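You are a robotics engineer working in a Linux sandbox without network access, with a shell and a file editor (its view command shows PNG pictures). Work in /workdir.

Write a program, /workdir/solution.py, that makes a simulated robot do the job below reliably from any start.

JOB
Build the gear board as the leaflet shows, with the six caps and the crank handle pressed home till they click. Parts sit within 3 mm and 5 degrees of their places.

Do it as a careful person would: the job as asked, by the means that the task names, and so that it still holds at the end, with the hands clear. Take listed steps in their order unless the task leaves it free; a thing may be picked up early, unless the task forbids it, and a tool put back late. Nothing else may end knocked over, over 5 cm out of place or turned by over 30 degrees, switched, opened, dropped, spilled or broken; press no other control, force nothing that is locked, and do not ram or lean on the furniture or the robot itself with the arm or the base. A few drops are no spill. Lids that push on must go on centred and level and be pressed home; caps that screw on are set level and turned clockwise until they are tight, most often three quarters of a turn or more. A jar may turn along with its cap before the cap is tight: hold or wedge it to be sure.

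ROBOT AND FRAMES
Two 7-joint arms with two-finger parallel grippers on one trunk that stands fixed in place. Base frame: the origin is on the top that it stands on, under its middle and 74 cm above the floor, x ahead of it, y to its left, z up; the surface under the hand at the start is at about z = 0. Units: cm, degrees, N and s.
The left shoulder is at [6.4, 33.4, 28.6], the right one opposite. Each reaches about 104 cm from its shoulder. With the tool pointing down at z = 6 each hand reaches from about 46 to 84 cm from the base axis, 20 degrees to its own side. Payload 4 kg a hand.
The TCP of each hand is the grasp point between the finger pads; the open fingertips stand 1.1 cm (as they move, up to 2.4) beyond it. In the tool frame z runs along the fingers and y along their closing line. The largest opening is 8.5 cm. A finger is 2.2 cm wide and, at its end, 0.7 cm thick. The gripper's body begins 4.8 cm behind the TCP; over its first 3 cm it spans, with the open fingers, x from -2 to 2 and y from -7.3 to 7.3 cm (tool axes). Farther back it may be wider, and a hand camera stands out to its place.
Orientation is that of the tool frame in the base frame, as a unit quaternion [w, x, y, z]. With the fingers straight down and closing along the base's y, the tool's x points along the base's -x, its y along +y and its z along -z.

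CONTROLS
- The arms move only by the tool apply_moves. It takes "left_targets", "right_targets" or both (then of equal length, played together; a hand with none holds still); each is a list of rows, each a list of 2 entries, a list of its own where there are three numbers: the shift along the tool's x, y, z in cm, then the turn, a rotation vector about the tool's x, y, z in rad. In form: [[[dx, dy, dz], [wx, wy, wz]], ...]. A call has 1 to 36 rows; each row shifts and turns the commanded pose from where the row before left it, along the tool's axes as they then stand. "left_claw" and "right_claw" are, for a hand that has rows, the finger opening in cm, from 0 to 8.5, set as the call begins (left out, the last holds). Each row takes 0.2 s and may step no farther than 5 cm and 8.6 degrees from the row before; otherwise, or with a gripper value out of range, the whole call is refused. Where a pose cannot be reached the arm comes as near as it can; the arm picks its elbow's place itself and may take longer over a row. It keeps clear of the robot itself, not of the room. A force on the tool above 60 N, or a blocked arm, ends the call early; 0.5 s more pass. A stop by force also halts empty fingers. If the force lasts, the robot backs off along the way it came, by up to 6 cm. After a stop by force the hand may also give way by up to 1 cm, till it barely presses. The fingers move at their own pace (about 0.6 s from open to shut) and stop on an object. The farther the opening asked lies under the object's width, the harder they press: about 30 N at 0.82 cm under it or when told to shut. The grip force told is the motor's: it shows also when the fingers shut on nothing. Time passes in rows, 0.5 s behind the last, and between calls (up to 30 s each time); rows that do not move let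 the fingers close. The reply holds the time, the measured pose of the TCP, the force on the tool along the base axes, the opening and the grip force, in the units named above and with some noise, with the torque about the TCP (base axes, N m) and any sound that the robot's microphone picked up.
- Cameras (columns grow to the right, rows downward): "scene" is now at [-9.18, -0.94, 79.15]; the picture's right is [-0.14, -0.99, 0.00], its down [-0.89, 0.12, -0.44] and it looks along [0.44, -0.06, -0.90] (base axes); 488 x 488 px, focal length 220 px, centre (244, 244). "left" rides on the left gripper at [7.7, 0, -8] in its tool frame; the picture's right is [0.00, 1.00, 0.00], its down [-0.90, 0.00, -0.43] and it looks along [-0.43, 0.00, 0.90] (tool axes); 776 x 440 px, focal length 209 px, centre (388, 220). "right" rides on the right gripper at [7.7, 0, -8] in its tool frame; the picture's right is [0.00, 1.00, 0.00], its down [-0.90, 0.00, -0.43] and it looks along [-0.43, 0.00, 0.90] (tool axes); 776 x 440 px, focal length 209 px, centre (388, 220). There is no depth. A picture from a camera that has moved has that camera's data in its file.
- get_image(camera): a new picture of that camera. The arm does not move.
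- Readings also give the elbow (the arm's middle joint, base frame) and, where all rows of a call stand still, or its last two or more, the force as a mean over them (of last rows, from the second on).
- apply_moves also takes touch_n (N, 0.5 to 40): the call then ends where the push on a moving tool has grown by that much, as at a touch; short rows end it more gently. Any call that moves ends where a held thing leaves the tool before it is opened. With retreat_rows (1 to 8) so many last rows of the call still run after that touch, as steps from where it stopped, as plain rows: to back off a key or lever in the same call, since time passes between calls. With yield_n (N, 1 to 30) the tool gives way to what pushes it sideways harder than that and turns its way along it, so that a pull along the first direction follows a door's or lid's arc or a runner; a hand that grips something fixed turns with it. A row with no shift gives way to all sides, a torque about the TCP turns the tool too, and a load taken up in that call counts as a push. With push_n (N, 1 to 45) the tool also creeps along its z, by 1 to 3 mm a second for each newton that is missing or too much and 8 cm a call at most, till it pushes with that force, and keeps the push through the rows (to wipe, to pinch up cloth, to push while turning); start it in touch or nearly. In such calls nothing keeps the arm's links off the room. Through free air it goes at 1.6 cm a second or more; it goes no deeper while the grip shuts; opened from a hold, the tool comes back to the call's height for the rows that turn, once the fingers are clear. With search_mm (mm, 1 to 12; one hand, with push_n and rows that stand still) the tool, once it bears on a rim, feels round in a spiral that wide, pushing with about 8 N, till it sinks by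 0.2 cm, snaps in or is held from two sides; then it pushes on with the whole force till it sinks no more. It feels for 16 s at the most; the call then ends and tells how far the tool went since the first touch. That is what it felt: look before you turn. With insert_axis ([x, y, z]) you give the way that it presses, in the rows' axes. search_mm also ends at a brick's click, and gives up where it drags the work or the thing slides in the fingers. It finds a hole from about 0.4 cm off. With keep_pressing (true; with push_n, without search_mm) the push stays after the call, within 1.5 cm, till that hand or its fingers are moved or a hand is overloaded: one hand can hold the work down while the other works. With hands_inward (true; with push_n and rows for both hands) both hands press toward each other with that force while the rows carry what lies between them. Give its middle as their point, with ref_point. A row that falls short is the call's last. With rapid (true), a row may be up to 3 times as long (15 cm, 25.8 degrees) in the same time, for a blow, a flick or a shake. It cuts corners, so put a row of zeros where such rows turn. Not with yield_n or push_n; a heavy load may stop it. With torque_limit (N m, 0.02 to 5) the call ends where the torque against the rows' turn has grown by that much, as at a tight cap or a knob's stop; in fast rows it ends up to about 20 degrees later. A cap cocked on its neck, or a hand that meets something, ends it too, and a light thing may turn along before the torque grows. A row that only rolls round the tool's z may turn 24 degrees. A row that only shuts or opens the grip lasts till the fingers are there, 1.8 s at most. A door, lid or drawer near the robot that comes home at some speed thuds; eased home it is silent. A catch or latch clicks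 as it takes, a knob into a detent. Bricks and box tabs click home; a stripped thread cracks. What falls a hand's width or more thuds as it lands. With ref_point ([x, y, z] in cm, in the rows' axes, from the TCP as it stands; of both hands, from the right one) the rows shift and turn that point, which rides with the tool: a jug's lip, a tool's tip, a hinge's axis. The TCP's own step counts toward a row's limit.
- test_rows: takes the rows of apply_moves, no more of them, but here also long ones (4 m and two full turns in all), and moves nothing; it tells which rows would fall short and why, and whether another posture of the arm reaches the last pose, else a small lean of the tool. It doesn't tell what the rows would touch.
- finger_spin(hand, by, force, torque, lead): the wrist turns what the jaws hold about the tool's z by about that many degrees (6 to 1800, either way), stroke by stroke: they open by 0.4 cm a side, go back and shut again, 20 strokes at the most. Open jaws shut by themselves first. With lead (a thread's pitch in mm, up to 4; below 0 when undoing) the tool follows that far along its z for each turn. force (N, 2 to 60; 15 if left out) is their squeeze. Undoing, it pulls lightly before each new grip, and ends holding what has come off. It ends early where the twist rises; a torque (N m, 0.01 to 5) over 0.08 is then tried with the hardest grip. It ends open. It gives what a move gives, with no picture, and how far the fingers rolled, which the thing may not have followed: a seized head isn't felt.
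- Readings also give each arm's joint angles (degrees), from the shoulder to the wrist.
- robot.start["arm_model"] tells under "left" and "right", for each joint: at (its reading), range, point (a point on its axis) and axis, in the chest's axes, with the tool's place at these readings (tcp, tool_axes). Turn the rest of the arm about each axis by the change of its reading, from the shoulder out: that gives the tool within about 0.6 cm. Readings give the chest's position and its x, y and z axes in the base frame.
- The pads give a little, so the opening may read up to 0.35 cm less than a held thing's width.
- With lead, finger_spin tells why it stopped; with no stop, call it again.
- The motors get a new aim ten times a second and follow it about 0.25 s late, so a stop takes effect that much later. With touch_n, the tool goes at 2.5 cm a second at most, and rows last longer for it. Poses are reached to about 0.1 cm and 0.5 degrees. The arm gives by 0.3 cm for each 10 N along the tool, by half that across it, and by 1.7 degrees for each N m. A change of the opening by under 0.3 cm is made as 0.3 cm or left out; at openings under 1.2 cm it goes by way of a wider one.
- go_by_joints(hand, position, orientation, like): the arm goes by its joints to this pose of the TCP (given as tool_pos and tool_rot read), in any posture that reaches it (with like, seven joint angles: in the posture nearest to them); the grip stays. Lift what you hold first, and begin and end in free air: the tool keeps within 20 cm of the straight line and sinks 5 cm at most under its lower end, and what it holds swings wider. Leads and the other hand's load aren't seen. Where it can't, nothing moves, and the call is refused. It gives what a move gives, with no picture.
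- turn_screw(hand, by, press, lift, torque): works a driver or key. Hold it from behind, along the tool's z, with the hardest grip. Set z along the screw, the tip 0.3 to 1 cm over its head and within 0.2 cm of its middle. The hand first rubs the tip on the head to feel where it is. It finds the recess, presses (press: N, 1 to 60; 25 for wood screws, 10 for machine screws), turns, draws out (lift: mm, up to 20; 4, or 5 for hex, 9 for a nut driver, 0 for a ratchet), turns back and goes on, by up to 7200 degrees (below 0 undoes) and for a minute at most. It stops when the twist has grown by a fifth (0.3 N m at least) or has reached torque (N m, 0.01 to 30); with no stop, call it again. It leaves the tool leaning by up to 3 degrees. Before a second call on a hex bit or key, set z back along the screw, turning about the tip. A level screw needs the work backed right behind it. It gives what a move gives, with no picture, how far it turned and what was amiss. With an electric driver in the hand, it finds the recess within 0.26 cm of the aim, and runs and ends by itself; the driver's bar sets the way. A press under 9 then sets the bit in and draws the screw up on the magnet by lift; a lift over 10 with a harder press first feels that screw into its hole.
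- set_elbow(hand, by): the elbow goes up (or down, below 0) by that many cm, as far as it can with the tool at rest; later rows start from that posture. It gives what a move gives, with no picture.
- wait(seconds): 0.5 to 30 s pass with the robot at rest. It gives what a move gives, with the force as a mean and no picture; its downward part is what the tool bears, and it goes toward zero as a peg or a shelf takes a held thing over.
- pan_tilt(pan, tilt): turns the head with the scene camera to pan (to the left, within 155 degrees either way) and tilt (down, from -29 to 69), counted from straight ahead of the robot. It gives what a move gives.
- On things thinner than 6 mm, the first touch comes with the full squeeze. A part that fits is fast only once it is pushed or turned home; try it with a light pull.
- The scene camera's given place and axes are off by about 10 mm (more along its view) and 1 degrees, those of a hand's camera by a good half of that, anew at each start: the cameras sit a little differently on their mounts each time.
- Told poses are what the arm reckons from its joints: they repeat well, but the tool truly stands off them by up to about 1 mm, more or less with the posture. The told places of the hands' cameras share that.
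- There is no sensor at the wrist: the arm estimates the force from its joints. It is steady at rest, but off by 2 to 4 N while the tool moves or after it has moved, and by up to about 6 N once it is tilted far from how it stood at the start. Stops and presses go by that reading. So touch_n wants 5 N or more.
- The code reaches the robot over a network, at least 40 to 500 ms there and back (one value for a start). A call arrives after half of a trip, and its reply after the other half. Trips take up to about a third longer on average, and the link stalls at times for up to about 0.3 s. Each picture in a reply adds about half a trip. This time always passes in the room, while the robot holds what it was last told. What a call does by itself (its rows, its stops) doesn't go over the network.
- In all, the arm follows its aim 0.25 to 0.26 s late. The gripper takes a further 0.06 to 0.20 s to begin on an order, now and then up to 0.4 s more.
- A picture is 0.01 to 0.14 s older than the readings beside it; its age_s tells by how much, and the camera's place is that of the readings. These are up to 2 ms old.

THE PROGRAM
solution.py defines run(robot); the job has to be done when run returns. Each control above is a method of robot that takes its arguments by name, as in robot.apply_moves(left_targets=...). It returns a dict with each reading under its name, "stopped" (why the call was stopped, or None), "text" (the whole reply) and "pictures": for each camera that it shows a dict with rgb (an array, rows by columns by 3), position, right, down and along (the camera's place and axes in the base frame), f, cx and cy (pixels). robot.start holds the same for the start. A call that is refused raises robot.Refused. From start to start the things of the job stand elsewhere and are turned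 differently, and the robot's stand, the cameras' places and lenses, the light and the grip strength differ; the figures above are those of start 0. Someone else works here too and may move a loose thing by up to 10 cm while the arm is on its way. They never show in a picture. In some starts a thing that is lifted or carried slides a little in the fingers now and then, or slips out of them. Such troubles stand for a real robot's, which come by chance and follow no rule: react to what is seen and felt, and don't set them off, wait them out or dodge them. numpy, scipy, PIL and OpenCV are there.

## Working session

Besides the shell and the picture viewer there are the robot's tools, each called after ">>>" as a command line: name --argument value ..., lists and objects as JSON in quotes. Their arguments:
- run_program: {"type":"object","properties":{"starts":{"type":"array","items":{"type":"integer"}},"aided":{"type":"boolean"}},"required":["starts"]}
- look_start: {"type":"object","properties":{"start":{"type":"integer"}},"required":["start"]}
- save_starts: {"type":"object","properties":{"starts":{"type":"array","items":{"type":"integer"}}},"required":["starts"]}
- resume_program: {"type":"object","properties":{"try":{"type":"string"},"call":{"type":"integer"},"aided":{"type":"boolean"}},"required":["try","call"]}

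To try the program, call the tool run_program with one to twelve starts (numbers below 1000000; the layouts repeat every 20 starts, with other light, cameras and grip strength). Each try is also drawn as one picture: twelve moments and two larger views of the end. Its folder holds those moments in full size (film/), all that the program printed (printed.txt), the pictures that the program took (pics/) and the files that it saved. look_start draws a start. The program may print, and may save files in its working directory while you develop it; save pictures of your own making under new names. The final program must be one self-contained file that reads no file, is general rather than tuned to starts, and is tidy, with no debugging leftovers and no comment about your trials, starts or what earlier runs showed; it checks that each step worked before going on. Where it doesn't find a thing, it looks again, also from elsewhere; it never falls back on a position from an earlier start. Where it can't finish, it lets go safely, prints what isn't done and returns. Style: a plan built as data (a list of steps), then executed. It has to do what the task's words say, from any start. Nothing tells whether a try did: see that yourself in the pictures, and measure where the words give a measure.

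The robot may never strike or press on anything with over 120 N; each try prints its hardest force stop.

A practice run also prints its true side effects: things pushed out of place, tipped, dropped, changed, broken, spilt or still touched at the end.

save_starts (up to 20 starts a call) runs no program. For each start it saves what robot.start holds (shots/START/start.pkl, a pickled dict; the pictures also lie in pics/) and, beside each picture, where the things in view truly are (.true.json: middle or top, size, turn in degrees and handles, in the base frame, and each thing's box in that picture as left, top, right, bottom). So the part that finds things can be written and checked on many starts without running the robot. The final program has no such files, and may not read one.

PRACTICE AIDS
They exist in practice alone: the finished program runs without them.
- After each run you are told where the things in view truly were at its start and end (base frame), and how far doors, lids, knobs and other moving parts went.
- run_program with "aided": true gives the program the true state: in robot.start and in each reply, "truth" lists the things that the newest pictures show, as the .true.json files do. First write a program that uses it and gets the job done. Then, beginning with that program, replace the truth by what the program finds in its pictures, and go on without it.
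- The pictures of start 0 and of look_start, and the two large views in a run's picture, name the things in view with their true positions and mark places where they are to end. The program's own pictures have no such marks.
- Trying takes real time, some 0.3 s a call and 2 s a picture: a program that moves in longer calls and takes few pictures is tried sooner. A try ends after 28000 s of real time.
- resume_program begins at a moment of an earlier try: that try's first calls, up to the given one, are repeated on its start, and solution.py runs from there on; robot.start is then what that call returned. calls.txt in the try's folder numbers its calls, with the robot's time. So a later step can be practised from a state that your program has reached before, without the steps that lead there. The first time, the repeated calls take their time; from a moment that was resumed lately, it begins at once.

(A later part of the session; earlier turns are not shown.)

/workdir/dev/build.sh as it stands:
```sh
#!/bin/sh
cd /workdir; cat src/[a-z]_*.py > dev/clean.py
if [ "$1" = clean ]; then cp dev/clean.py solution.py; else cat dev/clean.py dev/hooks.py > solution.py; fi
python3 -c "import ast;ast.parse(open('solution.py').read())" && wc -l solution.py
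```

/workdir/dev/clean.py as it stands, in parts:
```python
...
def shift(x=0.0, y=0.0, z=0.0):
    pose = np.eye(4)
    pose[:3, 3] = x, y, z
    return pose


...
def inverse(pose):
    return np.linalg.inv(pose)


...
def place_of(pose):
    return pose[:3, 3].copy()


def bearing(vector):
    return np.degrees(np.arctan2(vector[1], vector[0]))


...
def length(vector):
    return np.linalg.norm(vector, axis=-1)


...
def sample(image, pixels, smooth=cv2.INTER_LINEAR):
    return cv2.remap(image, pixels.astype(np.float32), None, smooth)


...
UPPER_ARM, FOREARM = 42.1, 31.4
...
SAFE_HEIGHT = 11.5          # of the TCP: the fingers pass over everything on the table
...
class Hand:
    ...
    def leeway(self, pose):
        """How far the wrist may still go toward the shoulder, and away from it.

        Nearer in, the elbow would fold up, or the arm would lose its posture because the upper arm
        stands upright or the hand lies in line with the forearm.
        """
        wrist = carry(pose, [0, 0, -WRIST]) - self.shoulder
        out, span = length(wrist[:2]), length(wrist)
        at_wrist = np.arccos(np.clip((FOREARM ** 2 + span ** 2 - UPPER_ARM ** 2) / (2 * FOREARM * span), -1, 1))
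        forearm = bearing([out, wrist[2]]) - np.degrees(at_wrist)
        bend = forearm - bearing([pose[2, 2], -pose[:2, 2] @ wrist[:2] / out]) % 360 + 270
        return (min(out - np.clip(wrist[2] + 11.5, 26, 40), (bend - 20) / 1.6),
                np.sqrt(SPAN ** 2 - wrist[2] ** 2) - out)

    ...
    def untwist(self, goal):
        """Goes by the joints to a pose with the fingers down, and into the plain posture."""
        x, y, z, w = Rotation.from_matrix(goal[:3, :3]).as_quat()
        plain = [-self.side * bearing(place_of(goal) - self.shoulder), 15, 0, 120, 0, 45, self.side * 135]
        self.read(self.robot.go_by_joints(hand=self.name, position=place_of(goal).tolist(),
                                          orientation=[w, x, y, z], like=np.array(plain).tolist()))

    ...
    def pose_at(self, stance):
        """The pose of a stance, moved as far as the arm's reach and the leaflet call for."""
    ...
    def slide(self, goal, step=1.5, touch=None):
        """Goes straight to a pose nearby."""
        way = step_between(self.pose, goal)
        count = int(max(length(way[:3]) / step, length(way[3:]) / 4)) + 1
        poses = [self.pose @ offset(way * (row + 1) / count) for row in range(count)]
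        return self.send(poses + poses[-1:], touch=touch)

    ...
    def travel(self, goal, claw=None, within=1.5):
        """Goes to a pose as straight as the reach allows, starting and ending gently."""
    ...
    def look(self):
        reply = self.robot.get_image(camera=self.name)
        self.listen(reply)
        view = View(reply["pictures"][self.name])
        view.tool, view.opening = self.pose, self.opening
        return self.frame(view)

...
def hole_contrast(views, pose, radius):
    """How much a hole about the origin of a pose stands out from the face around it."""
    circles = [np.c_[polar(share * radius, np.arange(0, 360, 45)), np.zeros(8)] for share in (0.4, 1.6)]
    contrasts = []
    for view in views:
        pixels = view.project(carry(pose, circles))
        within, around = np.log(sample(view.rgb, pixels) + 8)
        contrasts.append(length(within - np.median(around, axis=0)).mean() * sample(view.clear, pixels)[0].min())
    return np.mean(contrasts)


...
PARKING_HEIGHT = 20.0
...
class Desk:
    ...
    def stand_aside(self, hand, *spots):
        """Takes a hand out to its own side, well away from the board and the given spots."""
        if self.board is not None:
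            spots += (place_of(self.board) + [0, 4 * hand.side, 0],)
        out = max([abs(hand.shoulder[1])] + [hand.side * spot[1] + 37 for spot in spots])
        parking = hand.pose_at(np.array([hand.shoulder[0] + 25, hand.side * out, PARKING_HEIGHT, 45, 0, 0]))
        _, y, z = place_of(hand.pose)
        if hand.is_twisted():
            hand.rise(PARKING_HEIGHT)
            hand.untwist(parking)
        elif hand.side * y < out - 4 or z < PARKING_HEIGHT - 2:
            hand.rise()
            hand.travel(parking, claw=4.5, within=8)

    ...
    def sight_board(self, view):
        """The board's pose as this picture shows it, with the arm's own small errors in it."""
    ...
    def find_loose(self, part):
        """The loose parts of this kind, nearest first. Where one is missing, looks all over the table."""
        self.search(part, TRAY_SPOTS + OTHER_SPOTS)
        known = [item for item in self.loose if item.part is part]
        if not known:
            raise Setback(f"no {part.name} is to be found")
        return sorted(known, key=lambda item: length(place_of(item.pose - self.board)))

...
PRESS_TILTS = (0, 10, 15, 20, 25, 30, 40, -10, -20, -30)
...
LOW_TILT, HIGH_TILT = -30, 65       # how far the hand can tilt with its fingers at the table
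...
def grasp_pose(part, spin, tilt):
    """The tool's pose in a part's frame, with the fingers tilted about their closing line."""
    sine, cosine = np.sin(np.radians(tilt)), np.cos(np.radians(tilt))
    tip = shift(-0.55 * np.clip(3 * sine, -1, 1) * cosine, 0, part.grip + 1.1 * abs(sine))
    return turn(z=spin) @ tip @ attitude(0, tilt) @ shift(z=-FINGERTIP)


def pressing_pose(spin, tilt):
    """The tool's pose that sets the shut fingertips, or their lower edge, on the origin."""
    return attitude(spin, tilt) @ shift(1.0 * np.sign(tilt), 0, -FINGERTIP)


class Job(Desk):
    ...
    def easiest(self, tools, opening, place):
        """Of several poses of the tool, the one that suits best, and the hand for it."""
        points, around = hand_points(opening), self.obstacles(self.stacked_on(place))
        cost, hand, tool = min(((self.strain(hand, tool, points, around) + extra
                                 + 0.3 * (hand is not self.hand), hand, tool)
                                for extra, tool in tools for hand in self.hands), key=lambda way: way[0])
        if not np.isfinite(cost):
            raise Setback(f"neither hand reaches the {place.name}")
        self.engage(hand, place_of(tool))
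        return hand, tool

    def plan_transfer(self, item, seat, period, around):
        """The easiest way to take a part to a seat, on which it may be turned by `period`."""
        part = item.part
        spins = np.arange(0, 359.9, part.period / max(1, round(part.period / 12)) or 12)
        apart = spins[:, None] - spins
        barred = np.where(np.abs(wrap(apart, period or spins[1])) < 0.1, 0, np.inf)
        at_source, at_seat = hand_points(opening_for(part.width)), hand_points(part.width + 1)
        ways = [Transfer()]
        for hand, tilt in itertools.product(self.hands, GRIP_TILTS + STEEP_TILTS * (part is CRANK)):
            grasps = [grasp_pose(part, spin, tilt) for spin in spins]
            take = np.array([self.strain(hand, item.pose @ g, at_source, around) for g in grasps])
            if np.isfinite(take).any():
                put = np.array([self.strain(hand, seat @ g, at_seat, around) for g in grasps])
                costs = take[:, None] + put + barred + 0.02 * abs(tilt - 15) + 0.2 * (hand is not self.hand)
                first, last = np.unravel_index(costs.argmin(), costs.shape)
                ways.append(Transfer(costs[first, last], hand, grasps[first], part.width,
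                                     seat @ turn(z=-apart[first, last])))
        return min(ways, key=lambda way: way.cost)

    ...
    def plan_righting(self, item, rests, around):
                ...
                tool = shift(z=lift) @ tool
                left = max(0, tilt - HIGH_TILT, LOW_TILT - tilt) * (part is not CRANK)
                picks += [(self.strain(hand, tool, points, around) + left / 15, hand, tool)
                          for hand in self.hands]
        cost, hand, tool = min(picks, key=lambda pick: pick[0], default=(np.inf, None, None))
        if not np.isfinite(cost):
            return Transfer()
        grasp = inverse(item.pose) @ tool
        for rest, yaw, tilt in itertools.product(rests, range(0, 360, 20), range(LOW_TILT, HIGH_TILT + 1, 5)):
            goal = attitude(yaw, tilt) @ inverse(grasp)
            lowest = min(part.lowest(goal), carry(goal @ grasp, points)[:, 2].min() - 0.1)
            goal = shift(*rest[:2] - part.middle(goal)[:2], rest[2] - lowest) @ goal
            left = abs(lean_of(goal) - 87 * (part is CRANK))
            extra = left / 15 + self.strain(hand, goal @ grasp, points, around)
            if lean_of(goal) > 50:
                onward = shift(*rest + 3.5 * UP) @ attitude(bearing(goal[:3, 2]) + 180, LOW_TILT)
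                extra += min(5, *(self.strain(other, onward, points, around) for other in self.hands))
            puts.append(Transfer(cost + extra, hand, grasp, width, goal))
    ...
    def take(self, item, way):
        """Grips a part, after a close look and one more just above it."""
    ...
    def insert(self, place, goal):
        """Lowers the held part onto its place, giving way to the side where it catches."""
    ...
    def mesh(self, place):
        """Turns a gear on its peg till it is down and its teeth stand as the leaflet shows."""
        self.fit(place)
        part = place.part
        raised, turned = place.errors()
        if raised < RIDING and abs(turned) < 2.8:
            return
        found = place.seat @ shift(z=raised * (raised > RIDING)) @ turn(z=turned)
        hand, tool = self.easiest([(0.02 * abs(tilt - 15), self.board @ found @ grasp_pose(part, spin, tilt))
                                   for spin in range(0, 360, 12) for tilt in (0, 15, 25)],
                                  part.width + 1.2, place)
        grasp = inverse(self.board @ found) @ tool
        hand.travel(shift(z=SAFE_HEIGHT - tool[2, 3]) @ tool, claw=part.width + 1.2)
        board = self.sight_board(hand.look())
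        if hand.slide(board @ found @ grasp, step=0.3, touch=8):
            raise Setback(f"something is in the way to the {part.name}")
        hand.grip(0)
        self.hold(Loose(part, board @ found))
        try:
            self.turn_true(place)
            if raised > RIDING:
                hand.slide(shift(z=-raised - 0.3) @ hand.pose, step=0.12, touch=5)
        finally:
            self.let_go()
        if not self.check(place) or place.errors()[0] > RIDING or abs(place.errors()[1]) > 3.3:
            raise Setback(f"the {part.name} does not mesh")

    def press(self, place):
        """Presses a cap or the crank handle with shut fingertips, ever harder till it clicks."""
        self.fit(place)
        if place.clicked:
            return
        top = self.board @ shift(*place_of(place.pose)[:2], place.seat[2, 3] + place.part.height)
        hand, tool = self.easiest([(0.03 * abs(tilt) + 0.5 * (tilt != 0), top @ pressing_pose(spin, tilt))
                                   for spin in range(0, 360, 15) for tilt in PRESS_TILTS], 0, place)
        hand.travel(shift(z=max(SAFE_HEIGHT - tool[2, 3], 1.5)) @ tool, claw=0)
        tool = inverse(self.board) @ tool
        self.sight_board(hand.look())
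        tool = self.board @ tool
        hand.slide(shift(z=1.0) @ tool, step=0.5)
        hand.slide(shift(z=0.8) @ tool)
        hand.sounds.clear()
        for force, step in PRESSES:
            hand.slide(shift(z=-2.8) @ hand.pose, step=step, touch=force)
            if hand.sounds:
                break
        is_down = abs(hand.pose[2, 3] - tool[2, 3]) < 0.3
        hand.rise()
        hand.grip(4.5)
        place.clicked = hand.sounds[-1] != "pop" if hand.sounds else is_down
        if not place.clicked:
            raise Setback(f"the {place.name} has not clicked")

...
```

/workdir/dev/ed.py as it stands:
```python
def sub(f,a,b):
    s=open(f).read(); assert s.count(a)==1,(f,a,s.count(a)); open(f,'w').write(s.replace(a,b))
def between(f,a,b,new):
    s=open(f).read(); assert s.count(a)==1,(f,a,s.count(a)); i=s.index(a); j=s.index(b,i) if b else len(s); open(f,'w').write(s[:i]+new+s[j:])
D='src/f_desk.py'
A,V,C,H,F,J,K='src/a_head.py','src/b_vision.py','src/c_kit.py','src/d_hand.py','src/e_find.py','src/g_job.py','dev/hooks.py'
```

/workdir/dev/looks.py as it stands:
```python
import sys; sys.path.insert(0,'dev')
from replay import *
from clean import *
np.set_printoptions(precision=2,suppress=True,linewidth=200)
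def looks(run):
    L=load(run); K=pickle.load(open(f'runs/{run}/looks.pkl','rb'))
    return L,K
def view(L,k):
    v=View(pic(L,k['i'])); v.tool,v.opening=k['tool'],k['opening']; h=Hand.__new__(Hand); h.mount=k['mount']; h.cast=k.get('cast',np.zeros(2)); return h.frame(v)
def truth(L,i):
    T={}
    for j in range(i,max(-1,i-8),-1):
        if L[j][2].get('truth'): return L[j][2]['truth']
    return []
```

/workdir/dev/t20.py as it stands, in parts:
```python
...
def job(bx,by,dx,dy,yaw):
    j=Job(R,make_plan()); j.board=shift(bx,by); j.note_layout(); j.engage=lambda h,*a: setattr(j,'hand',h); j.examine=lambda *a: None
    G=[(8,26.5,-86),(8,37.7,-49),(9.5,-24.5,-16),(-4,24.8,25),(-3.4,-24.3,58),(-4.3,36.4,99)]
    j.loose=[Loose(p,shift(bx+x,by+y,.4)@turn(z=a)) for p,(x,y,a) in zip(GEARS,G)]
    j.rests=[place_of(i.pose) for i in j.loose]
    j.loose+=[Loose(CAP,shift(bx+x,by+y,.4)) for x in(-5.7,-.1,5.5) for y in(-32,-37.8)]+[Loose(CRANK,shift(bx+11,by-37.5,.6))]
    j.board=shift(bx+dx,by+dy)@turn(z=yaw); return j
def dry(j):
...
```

```bash
cd /workdir && cat > /tmp/e5.py <<'E'
import sys; sys.path.insert(0,'dev')
from ed import *
between(H,'        at_wrist = np.arccos','        bend = forearm','''        at_wrist = (FOREARM ** 2 + span ** 2 - UPPER_ARM ** 2) / (2 * FOREARM * span)
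        forearm = bearing([out, wrist[2]]) - np.degrees(np.arccos(np.clip(at_wrist, -1, 1)))
''')
sub(H,'''        plain = [-self.side * bearing(place_of(goal) - self.shoulder), 15, 0, 120, 0, 45, self.side * 135]
''','''        heading = bearing(place_of(goal) - self.shoulder)
        plain = [-self.side * heading, 15, 0, 120, 0, 45, self.side * 135]
''')
sub(F,'''        contrasts.append(length(within - np.median(around, axis=0)).mean() * sample(view.clear, pixels)[0].min())
''','''        in_sight = sample(view.clear, pixels)[0].min()
        contrasts.append(length(within - np.median(around, axis=0)).mean() * in_sight)
''')
sub(D,'''        parking = hand.pose_at(np.array([hand.shoulder[0] + 25, hand.side * out, PARKING_HEIGHT, 45, 0, 0]))
''','''        parking = hand.pose_at(np.r_[hand.shoulder[0] + 25, hand.side * out, PARKING_HEIGHT, 45, 0, 0])
''')
sub(D,'"""The loose parts of this kind, nearest first. Where one is missing, looks all over the table."""','"""The loose parts of this kind, nearest first. Where one is missing, looks all around."""')
sub(J,'''                costs = take[:, None] + put + barred + 0.02 * abs(tilt - 15) + 0.2 * (hand is not self.hand)
''','''                extra = 0.02 * abs(tilt - 15) + 0.2 * (hand is not self.hand)
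                costs = take[:, None] + put + barred + extra
''')
sub(J,'''        for rest, yaw, tilt in itertools.product(rests, range(0, 360, 20), range(LOW_TILT, HIGH_TILT + 1, 5)):
''','''        tilts = range(LOW_TILT, HIGH_TILT + 1, 5)
        for rest, yaw, tilt in itertools.product(rests, range(0, 360, 20), tilts):
''')
between(J,'        hand, tool = self.easiest([(0.02 * abs(tilt - 15)','        grasp = inverse(self.board @ found)','''        tools = [(0.02 * abs(tilt - 15), self.board @ found @ grasp_pose(part, spin, tilt))
                 for spin in range(0, 360, 12) for tilt in (0, 15, 25)]
        hand, tool = self.easiest(tools, part.width + 1.2, place)
''')
between(J,'        hand, tool = self.easiest([(0.03 * abs(tilt)','        hand.slide(shift(z=1.0) @ tool, step=0.5)','''        tools = [(0.03 * abs(tilt) + 0.5 * (tilt != 0), top @ pressing_pose(spin, tilt))
                 for spin in range(0, 360, 15) for tilt in PRESS_TILTS]
        hand, tool = self.easiest(tools, 0, place)
        over_board = inverse(self.board) @ tool
        hand.travel(shift(z=max(SAFE_HEIGHT - tool[2, 3], 1.5)) @ tool, claw=0)
        self.sight_board(hand.look())
        tool = self.board @ over_board
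''')
sub(J,'"""Of several poses of the tool, the one that suits best, and the hand for it."""','"""Of several pairs of a cost and a pose of the tool, the best pose and the hand for it."""')
E
python3 /tmp/e5.py && dev/build.sh && python3 - <<'E'
import sys; sys.path.insert(0,'dev')
from t20 import *
j=job(30,-9.9,0,0,0); print(dry(j))
E
cp -r src /tmp/src_019
```

```text
1679 solution.py
l1 l1 r1 l1 l1 l1 r1 r0 r0 r0 r0 r0 r1
```

>>> run_program --starts '[60,61,62,63,64,65,66,67,68,69,70,71]' --aided true

```text
start 60: the program ran to its end; ended at 887 s after 423 calls; force stops 0; side effects: none; picture: runs/019_start60/film.png
truly, at the start (base frame, cm): gear board middle [30.0, -9.9, 3.0], turned -90.0 degrees; blue gear middle [36.6, 18.5, 1.7], turned -84.0 degrees; yellow gear middle [36.0, 29.7, 1.7], turned -47.0 degrees; green gear middle [39.2, -34.3, 1.7], turned -17.0 degrees; red gear middle [24.7, 16.3, 1.7], turned 27.0 degrees; purple gear middle [26.3, -33.8, 1.7], turned 57.0 degrees; orange gear middle [24.1, 27.9, 1.7], turned 101.0 degrees; peg cap middle [23.9, -41.5, 1.2], turned -136.0 degrees; peg cap middle [23.7, -47.3, 1.2], turned -136.0 degrees; peg cap middle [29.5, -41.6, 1.2], turned -136.0 degrees; peg cap middle [29.3, -47.4, 1.2], turned -136.0 degrees; peg cap middle [35.1, -41.7, 1.2], turned -136.0 degrees; peg cap middle [34.9, -47.5, 1.2], turned -136.0 degrees; crank handle middle [40.4, -47.4, 3.3], turned -136.0 degrees; grey cap tray middle [32.1, -40.2, 0.8], turned -91.0 degrees; leaflet middle [57.0, -9.9, 13.3], turned -90.0 degrees
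truly, at the end (base frame, cm): gear board middle [30.0, -9.9, 3.0], turned -90.0 degrees; blue gear middle [27.8, -0.1, 3.7], turned 171.0 degrees; yellow gear middle [32.4, -4.2, 3.7], turned -130.0 degrees; green gear middle [30.0, -8.7, 3.7], turned 23.0 degrees; red gear middle [33.4, -13.1, 3.7], turned 127.0 degrees; purple gear middle [29.4, -15.6, 3.7], turned 26.0 degrees; orange gear middle [27.7, -20.5, 3.7], turned 110.0 degrees; peg cap middle [32.3, -4.2, 5.9], turned -65.0 degrees; peg cap middle [29.3, -15.7, 5.9], turned -66.0 degrees; peg cap middle [27.8, -0.1, 5.9], turned -66.0 degrees; peg cap middle [33.4, -13.1, 5.9], turned -76.0 degrees; peg cap middle [29.9, -8.7, 5.9], turned -77.0 degrees; peg cap middle [27.7, -20.5, 5.9], turned -76.0 degrees; crank handle middle [25.3, 0.3, 5.2], turned -159.0 degrees; grey cap tray middle [32.1, -40.2, 0.8], turned -91.0 degrees; grey gear tray middle [30.1, 22.9, 0.7], turned -84.0 degrees

start 61: the program ran to its end; ended at 895 s after 396 calls; force stops 0; side effects: none; picture: runs/019_start61/film.png
truly, at the start (base frame, cm): gear board middle [26.4, -20.5, 3.0], turned -90.0 degrees; blue gear middle [35.0, 5.0, 1.7], turned -90.0 degrees; yellow gear middle [35.5, 16.2, 1.7], turned -53.0 degrees; green gear middle [36.0, -45.0, 1.7], turned -16.0 degrees; red gear middle [23.0, 4.0, 1.7], turned 21.0 degrees; purple gear middle [23.0, -44.8, 1.7], turned 58.0 degrees; orange gear middle [23.5, 15.6, 1.7], turned 95.0 degrees; peg cap middle [26.4, -52.5, 1.2], turned -135.0 degrees; peg cap middle [26.4, -58.3, 1.2], turned -135.0 degrees; peg cap middle [32.0, -52.5, 1.2], turned -135.0 degrees; peg cap middle [32.0, -58.3, 1.2], turned -135.0 degrees; crank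 handle middle [37.5, -58.0, 3.3], turned -135.0 degrees; leaflet middle [53.5, -20.5, 13.3], turned -90.0 degrees; grey cap tray middle [29.0, -51.0, 0.8], turned -90.0 degrees; grey gear tray middle [29.0, 10.0, 0.7], turned -90.0 degrees
truly, at the end (base frame, cm): gear board middle [26.4, -20.5, 3.0], turned -90.0 degrees; blue gear middle [24.3, -10.7, 3.7], turned 171.0 degrees; yellow gear middle [28.8, -14.8, 3.7], turned -86.0 degrees; green gear middle [26.4, -19.3, 3.7], turned 25.0 degrees; red gear middle [29.8, -23.7, 3.7], turned 163.0 degrees; purple gear middle [25.7, -26.2, 3.7], turned 106.0 degrees; orange gear middle [24.1, -31.1, 3.7], turned 174.0 degrees; peg cap middle [26.4, -19.3, 5.9], turned -49.0 degrees; peg cap middle [24.1, -31.1, 5.9], turned -62.0 degrees; peg cap middle [24.2, -10.7, 5.9], turned -51.0 degrees; peg cap middle [29.8, -23.7, 5.9], turned -63.0 degrees; peg cap middle [28.8, -14.8, 5.9], turned -63.0 degrees; peg cap middle [25.7, -26.3, 5.9], turned -76.0 degrees; crank handle middle [21.7, -10.3, 5.2], turned -145.0 degrees; grey cap tray middle [29.0, -51.0, 0.8], turned -90.0 degrees; grey gear tray middle [29.0, 10.0, 0.7], turned -90.0 degrees
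truly, parts that move: swing speed dial turns from 0 (shut) to 120 (open) degrees: 0 at the start, 0 to 0 on the way, 0 at the end

start 62: the program ran to its end; ended at 769 s after 394 calls; force stops 0; side effects: none; picture: runs/019_start62/film.png
truly, at the start (base frame, cm): gear board middle [30.0, 11.3, 3.0], turned -90.0 degrees; blue gear middle [36.9, 37.2, 1.7], turned -86.0 degrees; yellow gear middle [36.7, 48.4, 1.7], turned -49.0 degrees; green gear middle [39.5, -13.2, 1.7], turned -16.0 degrees; red gear middle [25.0, 35.4, 1.7], turned 25.0 degrees; purple gear middle [26.6, -13.0, 1.7], turned 58.0 degrees; orange gear middle [24.8, 47.0, 1.7], turned 99.0 degrees; peg cap middle [24.3, -20.7, 1.2], turned -135.0 degrees; peg cap middle [24.3, -26.5, 1.2], turned -135.0 degrees; peg cap middle [29.9, -20.7, 1.2], turned -135.0 degrees; peg cap middle [29.9, -26.5, 1.2], turned -135.0 degrees; peg cap middle [35.5, -20.7, 1.2], turned -135.0 degrees; peg cap middle [35.5, -26.5, 1.2], turned -135.0 degrees; crank handle middle [41.0, -26.2, 3.3], turned -135.0 degrees; leaflet middle [57.0, 11.3, 13.3], turned -90.0 degrees; grey cap tray middle [32.5, -19.2, 0.8], turned -90.0 degrees
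truly, at the end (base frame, cm): gear board middle [30.0, 11.3, 3.0], turned -90.0 degrees; blue gear middle [27.8, 21.1, 3.7], turned 169.0 degrees; yellow gear middle [32.4, 17.0, 3.7], turned -176.0 degrees; green gear middle [30.0, 12.5, 3.7], turned -6.0 degrees; red gear middle [33.4, 8.1, 3.7], turned -53.0 degrees; purple gear middle [29.3, 5.6, 3.7], turned 66.0 degrees; orange gear middle [27.7, 0.7, 3.7], turned 77.0 degrees; peg cap middle [29.9, 12.5, 5.9], turned -123.0 degrees; peg cap middle [27.7, 0.7, 5.9], turned -159.0 degrees; peg cap middle [27.8, 21.1, 5.9], turned -147.0 degrees; peg cap middle [33.4, 8.1, 5.9], turned 167.0 degrees; peg cap middle [32.3, 17.0, 5.9], turned -157.0 degrees; peg cap middle [29.3, 5.6, 5.9], turned 95.0 degrees; crank handle middle [25.3, 21.6, 5.2], turned 130.0 degrees; grey gear tray middle [30.6, 41.8, 0.7], turned -86.0 degrees

start 63: the program ran to its end; ended at 816 s after 404 calls; force stops 0; side effects: none; picture: runs/019_start63/film.png
truly, at the start (base frame, cm): gear board middle [22.9, -17.0, 3.0], turned -90.0 degrees; blue gear middle [31.1, 10.1, 1.7], turned -88.0 degrees; yellow gear middle [31.2, 21.3, 1.7], turned -51.0 degrees; green gear middle [32.5, -41.5, 1.7], turned -16.0 degrees; red gear middle [19.1, 8.6, 1.7], turned 23.0 degrees; purple gear middle [19.5, -41.3, 1.7], turned 58.0 degrees; orange gear middle [19.2, 20.2, 1.7], turned 97.0 degrees; peg cap middle [22.9, -49.0, 1.2], turned -135.0 degrees; peg cap middle [22.9, -54.8, 1.2], turned -135.0 degrees; peg cap middle [28.5, -49.0, 1.2], turned -135.0 degrees; peg cap middle [28.5, -54.8, 1.2], turned -135.0 degrees; crank handle middle [34.0, -54.5, 3.3], turned -135.0 degrees; leaflet middle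 [50.0, -17.0, 13.3], turned -90.0 degrees; grey cap tray middle [25.5, -47.5, 0.8], turned -90.0 degrees
truly, at the end (base frame, cm): gear board middle [22.9, -17.0, 3.0], turned -90.0 degrees; blue gear middle [20.8, -7.2, 3.7], turned 171.0 degrees; yellow gear middle [25.2, -11.2, 3.7], turned -131.0 degrees; green gear middle [22.9, -15.8, 3.7], turned 24.0 degrees; red gear middle [26.3, -20.2, 3.7], turned 163.0 degrees; purple gear middle [22.1, -22.7, 3.7], turned 107.0 degrees; orange gear middle [20.6, -27.5, 3.7], turned 143.0 degrees; peg cap middle [22.9, -15.8, 5.9], turned -27.0 degrees; peg cap middle [20.6, -27.6, 5.9], turned -48.0 degrees; peg cap middle [20.7, -7.2, 5.9], turned -172.0 degrees; peg cap middle [26.3, -20.2, 5.9], turned -51.0 degrees; peg cap middle [25.3, -11.3, 5.9], turned -51.0 degrees; peg cap middle [22.2, -22.7, 5.9], turned -63.0 degrees; crank handle middle [18.2, -6.8, 5.2], turned -146.0 degrees; grey cap tray middle [25.4, -47.5, 0.8], turned -90.0 degrees; grey gear tray middle [24.9, 14.8, 0.7], turned -88.0 degrees

start 64: the program ran to its end; ended at 820 s after 394 calls; force stops 0; side effects: none; picture: runs/019_start64/film.png
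truly, at the start (base frame, cm): gear board middle [30.0, -17.0, 3.0], turned -90.0 degrees; blue gear middle [38.3, 11.3, 1.7], turned -82.0 degrees; yellow gear middle [37.3, 22.5, 1.7], turned -45.0 degrees; green gear middle [39.5, -41.5, 1.7], turned -16.0 degrees; red gear middle [26.6, 8.7, 1.7], turned 29.0 degrees; purple gear middle [26.6, -41.3, 1.7], turned 58.0 degrees; orange gear middle [25.5, 20.2, 1.7], turned 103.0 degrees; peg cap middle [24.3, -49.0, 1.2], turned -135.0 degrees; peg cap middle [24.3, -54.8, 1.2], turned -135.0 degrees; peg cap middle [29.9, -49.0, 1.2], turned -135.0 degrees; peg cap middle [29.9, -54.8, 1.2], turned -135.0 degrees; peg cap middle [35.5, -49.0, 1.2], turned -135.0 degrees; peg cap middle [35.5, -54.8, 1.2], turned -135.0 degrees; crank handle middle [41.0, -54.5, 3.3], turned -135.0 degrees; leaflet middle [57.0, -17.0, 13.3], turned -90.0 degrees; grey cap tray middle [32.5, -47.5, 0.8], turned -90.0 degrees
truly, at the end (base frame, cm): gear board middle [30.0, -17.0, 3.0], turned -90.0 degrees; blue gear middle [27.8, -7.2, 3.7], turned 170.0 degrees; yellow gear middle [32.3, -11.3, 3.7], turned -131.0 degrees; green gear middle [29.9, -15.8, 3.7], turned 24.0 degrees; red gear middle [33.4, -20.1, 3.7], turned 163.0 degrees; purple gear middle [29.3, -22.6, 3.7], turned 68.0 degrees; orange gear middle [27.6, -27.6, 3.7], turned -153.0 degrees; peg cap middle [29.9, -15.7, 5.9], turned -63.0 degrees; peg cap middle [27.7, -27.6, 5.9], turned -74.0 degrees; peg cap middle [27.8, -7.2, 5.9], turned -51.0 degrees; peg cap middle [33.4, -20.2, 5.9], turned -75.0 degrees; peg cap middle [32.3, -11.2, 5.9], turned -75.0 degrees; peg cap middle [29.3, -22.7, 5.9], turned -75.0 degrees; crank handle middle [25.3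, -6.7, 5.2], turned -157.0 degrees; grey cap tray middle [32.5, -47.5, 0.8], turned -90.0 degrees; grey gear tray middle [31.7, 15.5, 0.7], turned -82.0 degrees

start 65: the program ran to its end; ended at 884 s after 424 calls; force stops 0; side effects: none; picture: runs/019_start65/film.png
truly, at the start (base frame, cm): gear board middle [26.4, -13.4, 3.0], turned -90.0 degrees; blue gear middle [35.3, 14.5, 1.7], turned -84.0 degrees; yellow gear middle [34.7, 25.7, 1.7], turned -47.0 degrees; green gear middle [36.0, -38.0, 1.7], turned -16.0 degrees; red gear middle [23.5, 12.2, 1.7], turned 27.0 degrees; purple gear middle [23.0, -37.7, 1.7], turned 58.0 degrees; orange gear middle [22.8, 23.8, 1.7], turned 101.0 degrees; peg cap middle [20.8, -45.5, 1.2], turned -135.0 degrees; peg cap middle [20.8, -51.3, 1.2], turned -135.0 degrees; peg cap middle [26.4, -45.5, 1.2], turned -135.0 degrees; peg cap middle [26.4, -51.3, 1.2], turned -135.0 degrees; peg cap middle [32.0, -45.5, 1.2], turned -135.0 degrees; peg cap middle [32.0, -51.3, 1.2], turned -135.0 degrees; crank handle middle [37.5, -51.0, 3.3], turned -135.0 degrees; leaflet middle [53.8, -13.4, 13.3], turned -91.0 degrees; grey cap tray middle [29.0, -44.0, 0.8], turned -90.0 degrees
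truly, at the end (base frame, cm): gear board middle [26.5, -13.4, 3.0], turned -90.0 degrees; blue gear middle [24.3, -3.6, 3.7], turned 168.0 degrees; yellow gear middle [28.8, -7.7, 3.7], turned -130.0 degrees; green gear middle [26.4, -12.2, 3.7], turned 24.0 degrees; red gear middle [29.8, -16.6, 3.7], turned 19.0 degrees; purple gear middle [25.8, -19.1, 3.7], turned 107.0 degrees; orange gear middle [24.1, -24.1, 3.7], turned 142.0 degrees; peg cap middle [26.4, -12.2, 5.9], turned -51.0 degrees; peg cap middle [24.1, -24.0, 5.9], turned -50.0 degrees; peg cap middle [24.3, -3.6, 5.9], turned -63.0 degrees; peg cap middle [29.8, -16.6, 5.9], turned -63.0 degrees; peg cap middle [28.8, -7.7, 5.9], turned -70.0 degrees; peg cap middle [25.7, -19.2, 5.9], turned -83.0 degrees; crank handle middle [21.8, -3.1, 5.2], turned -157.0 degrees; grey cap tray middle [29.0, -44.0, 0.8], turned -90.0 degrees; grey gear tray middle [28.8, 18.8, 0.7], turned -84.0 degrees

start 66: the program ran to its end; ended at 923 s after 393 calls; force stops 0; side effects: none; picture: runs/019_start66/film.png
truly, at the start (base frame, cm): gear board middle [30.0, -9.9, 3.0], turned -90.0 degrees; blue gear middle [36.7, 15.2, 1.7], turned -85.0 degrees; yellow gear middle [36.3, 26.4, 1.7], turned -48.0 degrees; green gear middle [39.5, -34.4, 1.7], turned -16.0 degrees; red gear middle [24.8, 13.2, 1.7], turned 26.0 degrees; purple gear middle [26.6, -34.2, 1.7], turned 58.0 degrees; orange gear middle [24.4, 24.8, 1.7], turned 100.0 degrees; peg cap middle [24.3, -41.9, 1.2], turned -135.0 degrees; peg cap middle [24.3, -47.7, 1.2], turned -135.0 degrees; peg cap middle [29.9, -41.9, 1.2], turned -135.0 degrees; peg cap middle [29.9, -47.7, 1.2], turned -135.0 degrees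; peg cap middle [35.5, -41.9, 1.2], turned -135.0 degrees; peg cap middle [35.5, -47.7, 1.2], turned -135.0 degrees; crank handle middle [41.0, -47.4, 3.3], turned -135.0 degrees; leaflet middle [57.0, -9.9, 13.3], turned -90.0 degrees; grey cap tray middle [32.5, -40.4, 0.8], turned -90.0 degrees
truly, at the end (base frame, cm): gear board middle [30.0, -9.9, 3.0], turned -90.0 degrees; blue gear middle [27.8, -0.1, 3.7], turned 168.0 degrees; yellow gear middle [32.3, -4.2, 3.7], turned -130.0 degrees; green gear middle [29.9, -8.7, 3.7], turned 24.0 degrees; red gear middle [33.4, -13.1, 3.7], turned 19.0 degrees; purple gear middle [29.3, -15.7, 3.7], turned 26.0 degrees; orange gear middle [27.7, -20.5, 3.7], turned 142.0 degrees; peg cap middle [29.9, -8.7, 5.9], turned -63.0 degrees; peg cap middle [27.7, -20.5, 5.9], turned -63.0 degrees; peg cap middle [27.8, -0.1, 5.9], turned -63.0 degrees; peg cap middle [33.4, -13.1, 5.9], turned -75.0 degrees; peg cap middle [32.3, -4.2, 5.9], turned -75.0 degrees; peg cap middle [29.3, -15.7, 5.9], turned -78.0 degrees; crank handle middle [25.3, 0.5, 5.2], turned -157.0 degrees; grey cap tray middle [32.5, -40.4, 0.8], turned -90.0 degrees; grey gear tray middle [30.3, 19.7, 0.7], turned -85.0 degrees

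start 67: the program ran to its end; ended at 944 s after 390 calls; force stops 0; side effects: none; picture: runs/019_start67/film.png
truly, at the start (base frame, cm): gear board middle [30.0, -9.9, 3.0], turned -90.0 degrees; blue gear middle [38.7, 16.8, 1.7], turned -90.0 degrees; yellow gear middle [39.2, 28.0, 1.7], turned -53.0 degrees; green gear middle [39.5, -34.4, 1.7], turned -16.0 degrees; red gear middle [26.6, 15.9, 1.7], turned 21.0 degrees; purple gear middle [26.6, -34.2, 1.7], turned 58.0 degrees; orange gear middle [27.2, 27.4, 1.7], turned 95.0 degrees; peg cap middle [24.3, -41.9, 1.2], turned -135.0 degrees; peg cap middle [24.3, -47.7, 1.2], turned -135.0 degrees; peg cap middle [29.9, -41.9, 1.2], turned -135.0 degrees; peg cap middle [29.9, -47.7, 1.2], turned -135.0 degrees; peg cap middle [35.5, -41.9, 1.2], turned -135.0 degrees; peg cap middle [35.5, -47.7, 1.2], turned -135.0 degrees; crank handle middle [41.0, -47.4, 3.3], turned -135.0 degrees; leaflet middle [57.0, -9.9, 13.3], turned -90.0 degrees; grey cap tray middle [32.5, -40.4, 0.8], turned -90.0 degrees
truly, at the end (base frame, cm): gear board middle [30.0, -9.9, 3.0], turned -90.0 degrees; blue gear middle [27.8, -0.1, 3.7], turned 169.0 degrees; yellow gear middle [32.2, -4.1, 3.7], turned -130.0 degrees; green gear middle [29.9, -8.7, 3.7], turned 24.0 degrees; red gear middle [33.3, -13.0, 3.7], turned 127.0 degrees; purple gear middle [29.3, -15.6, 3.7], turned 27.0 degrees; orange gear middle [27.6, -20.5, 3.7], turned 110.0 degrees; peg cap middle [29.9, -8.7, 5.9], turned -63.0 degrees; peg cap middle [27.7, -20.5, 5.9], turned -64.0 degrees; peg cap middle [27.7, -0.1, 5.9], turned -63.0 degrees; peg cap middle [33.4, -13.1, 6.0], turned -75.0 degrees; peg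 cap middle [32.3, -4.2, 5.9], turned -80.0 degrees; peg cap middle [29.2, -15.7, 5.9], turned -74.0 degrees; crank handle middle [25.2, 0.4, 5.2], turned -174.0 degrees; grey cap tray middle [32.5, -40.4, 0.8], turned -90.0 degrees; grey gear tray middle [32.7, 21.8, 0.7], turned -90.0 degrees

start 68: the program ran to its end; ended at 856 s after 393 calls; force stops 0; side effects: none; picture: runs/019_start68/film.png
truly, at the start (base frame, cm): gear board middle [30.0, -17.0, 3.0], turned -90.0 degrees; blue gear middle [37.9, 9.7, 1.7], turned -89.0 degrees; yellow gear middle [38.2, 20.9, 1.7], turned -52.0 degrees; green gear middle [39.5, -41.5, 1.7], turned -16.0 degrees; red gear middle [25.9, 8.5, 1.7], turned 22.0 degrees; purple gear middle [26.6, -41.3, 1.7], turned 58.0 degrees; orange gear middle [26.2, 20.1, 1.7], turned 96.0 degrees; peg cap middle [24.3, -49.0, 1.2], turned -135.0 degrees; peg cap middle [24.3, -54.8, 1.2], turned -135.0 degrees; peg cap middle [29.9, -49.0, 1.2], turned -135.0 degrees; peg cap middle [29.9, -54.8, 1.2], turned -135.0 degrees; peg cap middle [35.5, -49.0, 1.2], turned -135.0 degrees; peg cap middle [35.5, -54.8, 1.2], turned -135.0 degrees; crank handle middle [41.0, -54.5, 3.3], turned -135.0 degrees; leaflet middle [57.0, -17.0, 13.3], turned -90.0 degrees; grey gear tray middle [31.8, 14.6, 0.7], turned -89.0 degrees
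truly, at the end (base frame, cm): gear board middle [29.9, -17.0, 3.0], turned -90.0 degrees; blue gear middle [27.7, -7.2, 3.7], turned 170.0 degrees; yellow gear middle [32.2, -11.3, 3.7], turned -130.0 degrees; green gear middle [29.9, -15.7, 3.7], turned 25.0 degrees; red gear middle [33.3, -20.1, 3.7], turned 163.0 degrees; purple gear middle [29.3, -22.7, 3.7], turned 66.0 degrees; orange gear middle [27.6, -27.7, 3.7], turned -153.0 degrees; peg cap middle [32.2, -11.2, 5.9], turned -51.0 degrees; peg cap middle [27.7, -27.6, 5.9], turned -75.0 degrees; peg cap middle [27.7, -7.2, 5.9], turned -51.0 degrees; peg cap middle [33.3, -20.1, 5.9], turned -75.0 degrees; peg cap middle [29.9, -15.7, 5.9], turned -87.0 degrees; peg cap middle [29.2, -22.7, 5.9], turned -74.0 degrees; crank handle middle [25.2, -6.7, 5.2], turned -157.0 degrees; grey cap tray middle [32.5, -47.5, 0.8], turned -90.0 degrees; grey gear tray middle [31.8, 14.6, 0.7], turned -89.0 degrees
truly, parts that move: swing speed dial turns from 0 (shut) to 120 (open) degrees: 0 at the start, 0 to 0 on the way, 0 at the end

start 69: the program ran to its end; ended at 867 s after 389 calls; force stops 0; side effects: none; picture: runs/019_start69/film.png
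truly, at the start (base frame, cm): gear board middle [30.0, 11.3, 3.0], turned -90.0 degrees; blue gear middle [38.5, 36.9, 1.7], turned -90.0 degrees; yellow gear middle [39.0, 48.1, 1.7], turned -53.0 degrees; green gear middle [39.5, -13.2, 1.7], turned -16.0 degrees; red gear middle [26.5, 35.9, 1.7], turned 21.0 degrees; purple gear middle [26.6, -13.0, 1.7], turned 58.0 degrees; orange gear middle [27.0, 47.4, 1.7], turned 95.0 degrees; peg cap middle [24.3, -20.7, 1.2], turned -135.0 degrees; peg cap middle [24.3, -26.5, 1.2], turned -135.0 degrees; peg cap middle [29.9, -20.7, 1.2], turned -135.0 degrees; peg cap middle [29.9, -26.5, 1.2], turned -135.0 degrees; peg cap middle [35.5, -20.7, 1.2], turned -135.0 degrees; peg cap middle [35.5, -26.5, 1.2], turned -135.0 degrees; crank handle middle [41.0, -26.2, 3.3], turned -135.0 degrees; leaflet middle [57.4, 11.2, 13.3], turned -89.0 degrees; grey cap tray middle [32.5, -19.2, 0.8], turned -90.0 degrees
truly, at the end (base frame, cm): gear board middle [30.0, 11.3, 3.0], turned -90.0 degrees; blue gear middle [27.8, 21.1, 3.7], turned 170.0 degrees; yellow gear middle [32.3, 17.0, 3.7], turned -130.0 degrees; green gear middle [29.9, 12.5, 3.7], turned -7.0 degrees; red gear middle [33.4, 8.1, 3.7], turned -53.0 degrees; purple gear middle [29.3, 5.6, 3.7], turned 66.0 degrees; orange gear middle [27.6, 0.7, 3.7], turned 78.0 degrees; peg cap middle [32.3, 17.0, 5.9], turned -123.0 degrees; peg cap middle [29.2, 5.5, 5.9], turned 178.0 degrees; peg cap middle [27.8, 21.1, 5.9], turned -147.0 degrees; peg cap middle [33.3, 8.1, 5.9], turned 168.0 degrees; peg cap middle [29.9, 12.5, 5.9], turned -155.0 degrees; peg cap middle [27.6, 0.7, 5.9], turned -87.0 degrees; crank handle middle [25.3, 21.5, 5.2], turned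 170.0 degrees; grey gear tray middle [32.5, 41.9, 0.7], turned -90.0 degrees; grey cap tray middle [32.5, -19.2, 0.8], turned -90.0 degrees

start 70: the program ran to its end; ended at 970 s after 427 calls; force stops 0; side effects: none; picture: runs/019_start70/film.png
truly, at the start (base frame, cm): gear board middle [26.4, -20.5, 3.0], turned -90.0 degrees; blue gear middle [33.1, 5.8, 1.7], turned -84.0 degrees; yellow gear middle [32.4, 17.0, 1.7], turned -47.0 degrees; green gear middle [36.0, -45.0, 1.7], turned -16.0 degrees; red gear middle [21.2, 3.7, 1.7], turned 27.0 degrees; purple gear middle [23.0, -44.8, 1.7], turned 58.0 degrees; orange gear middle [20.6, 15.2, 1.7], turned 101.0 degrees; peg cap middle [20.8, -52.5, 1.2], turned -135.0 degrees; peg cap middle [20.8, -58.3, 1.2], turned -135.0 degrees; peg cap middle [26.4, -52.5, 1.2], turned -135.0 degrees; peg cap middle [26.4, -58.3, 1.2], turned -135.0 degrees; peg cap middle [32.0, -52.5, 1.2], turned -135.0 degrees; peg cap middle [32.0, -58.3, 1.2], turned -135.0 degrees; crank handle middle [37.5, -58.0, 3.3], turned -135.0 degrees; leaflet middle [53.1, -19.5, 13.3], turned -92.0 degrees; grey cap tray middle [29.0, -51.0, 0.8], turned -90.0 degrees
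truly, at the end (base frame, cm): gear board middle [26.4, -20.5, 3.0], turned -90.0 degrees; blue gear middle [24.3, -10.7, 3.7], turned 168.0 degrees; yellow gear middle [28.7, -14.8, 3.7], turned -84.0 degrees; green gear middle [26.4, -19.3, 3.7], turned 24.0 degrees; red gear middle [29.9, -23.7, 3.7], turned 163.0 degrees; purple gear middle [25.7, -26.3, 3.7], turned 106.0 degrees; orange gear middle [24.1, -31.2, 3.7], turned 175.0 degrees; peg cap middle [26.4, -19.3, 5.9], turned -63.0 degrees; peg cap middle [24.1, -31.2, 5.9], turned -61.0 degrees; peg cap middle [24.2, -10.7, 5.9], turned -51.0 degrees; peg cap middle [29.8, -23.7, 5.9], turned -64.0 degrees; peg cap middle [28.8, -14.8, 5.9], turned -63.0 degrees; peg cap middle [25.7, -26.3, 5.9], turned -75.0 degrees; crank handle middle [21.7, -10.2, 5.2], turned -145.0 degrees; grey cap tray middle [29.0, -51.1, 0.8], turned -90.0 degrees; grey gear tray middle [26.6, 10.2, 0.7], turned -84.0 degrees
truly, parts that move: swing speed dial turns from 0 (shut) to 120 (open) degrees: 0 at the start, 0 to 0 on the way, 0 at the end

start 71: the program ran to its end; ended at 749 s after 384 calls; force stops 0; side effects: none; picture: runs/019_start71/film.png
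truly, at the start (base frame, cm): gear board middle [30.0, 11.3, 3.0], turned -90.0 degrees; blue gear middle [38.1, 37.5, 1.7], turned -88.0 degrees; yellow gear middle [38.1, 48.7, 1.7], turned -51.0 degrees; green gear middle [39.5, -13.2, 1.7], turned -16.0 degrees; red gear middle [26.1, 36.0, 1.7], turned 23.0 degrees; purple gear middle [26.6, -13.0, 1.7], turned 58.0 degrees; orange gear middle [26.2, 47.6, 1.7], turned 97.0 degrees; peg cap middle [24.3, -20.7, 1.2], turned -135.0 degrees; peg cap middle [24.3, -26.5, 1.2], turned -135.0 degrees; peg cap middle [29.9, -20.7, 1.2], turned -135.0 degrees; peg cap middle [29.9, -26.5, 1.2], turned -135.0 degrees; peg cap middle [35.5, -20.7, 1.2], turned -135.0 degrees; peg cap middle [35.5, -26.5, 1.2], turned -135.0 degrees; crank handle middle [41.0, -26.2, 3.3], turned -135.0 degrees; leaflet middle [57.0, 11.3, 13.3], turned -90.0 degrees; grey cap tray middle [32.5, -19.2, 0.8], turned -90.0 degrees
truly, at the end (base frame, cm): gear board middle [29.9, 11.3, 3.0], turned -90.0 degrees; blue gear middle [27.7, 21.1, 3.7], turned 169.0 degrees; yellow gear middle [32.3, 17.1, 3.7], turned -129.0 degrees; green gear middle [29.8, 12.5, 3.7], turned -6.0 degrees; red gear middle [33.4, 8.1, 3.7], turned -53.0 degrees; purple gear middle [29.2, 5.6, 3.7], turned 68.0 degrees; orange gear middle [27.6, 0.7, 3.7], turned 78.0 degrees; peg cap middle [29.9, 12.5, 5.9], turned -123.0 degrees; peg cap middle [27.7, 0.7, 5.9], turned -158.0 degrees; peg cap middle [27.7, 21.1, 5.9], turned -135.0 degrees; peg cap middle [33.3, 8.1, 5.9], turned 177.0 degrees; peg cap middle [32.3, 17.0, 5.9], turned -158.0 degrees; peg cap middle [29.2, 5.5, 5.9], turned 94.0 degrees; crank handle middle [25.2, 21.5, 5.2], turned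 131.0 degrees; grey gear tray middle [31.9, 42.2, 0.7], turned -88.0 degrees
```

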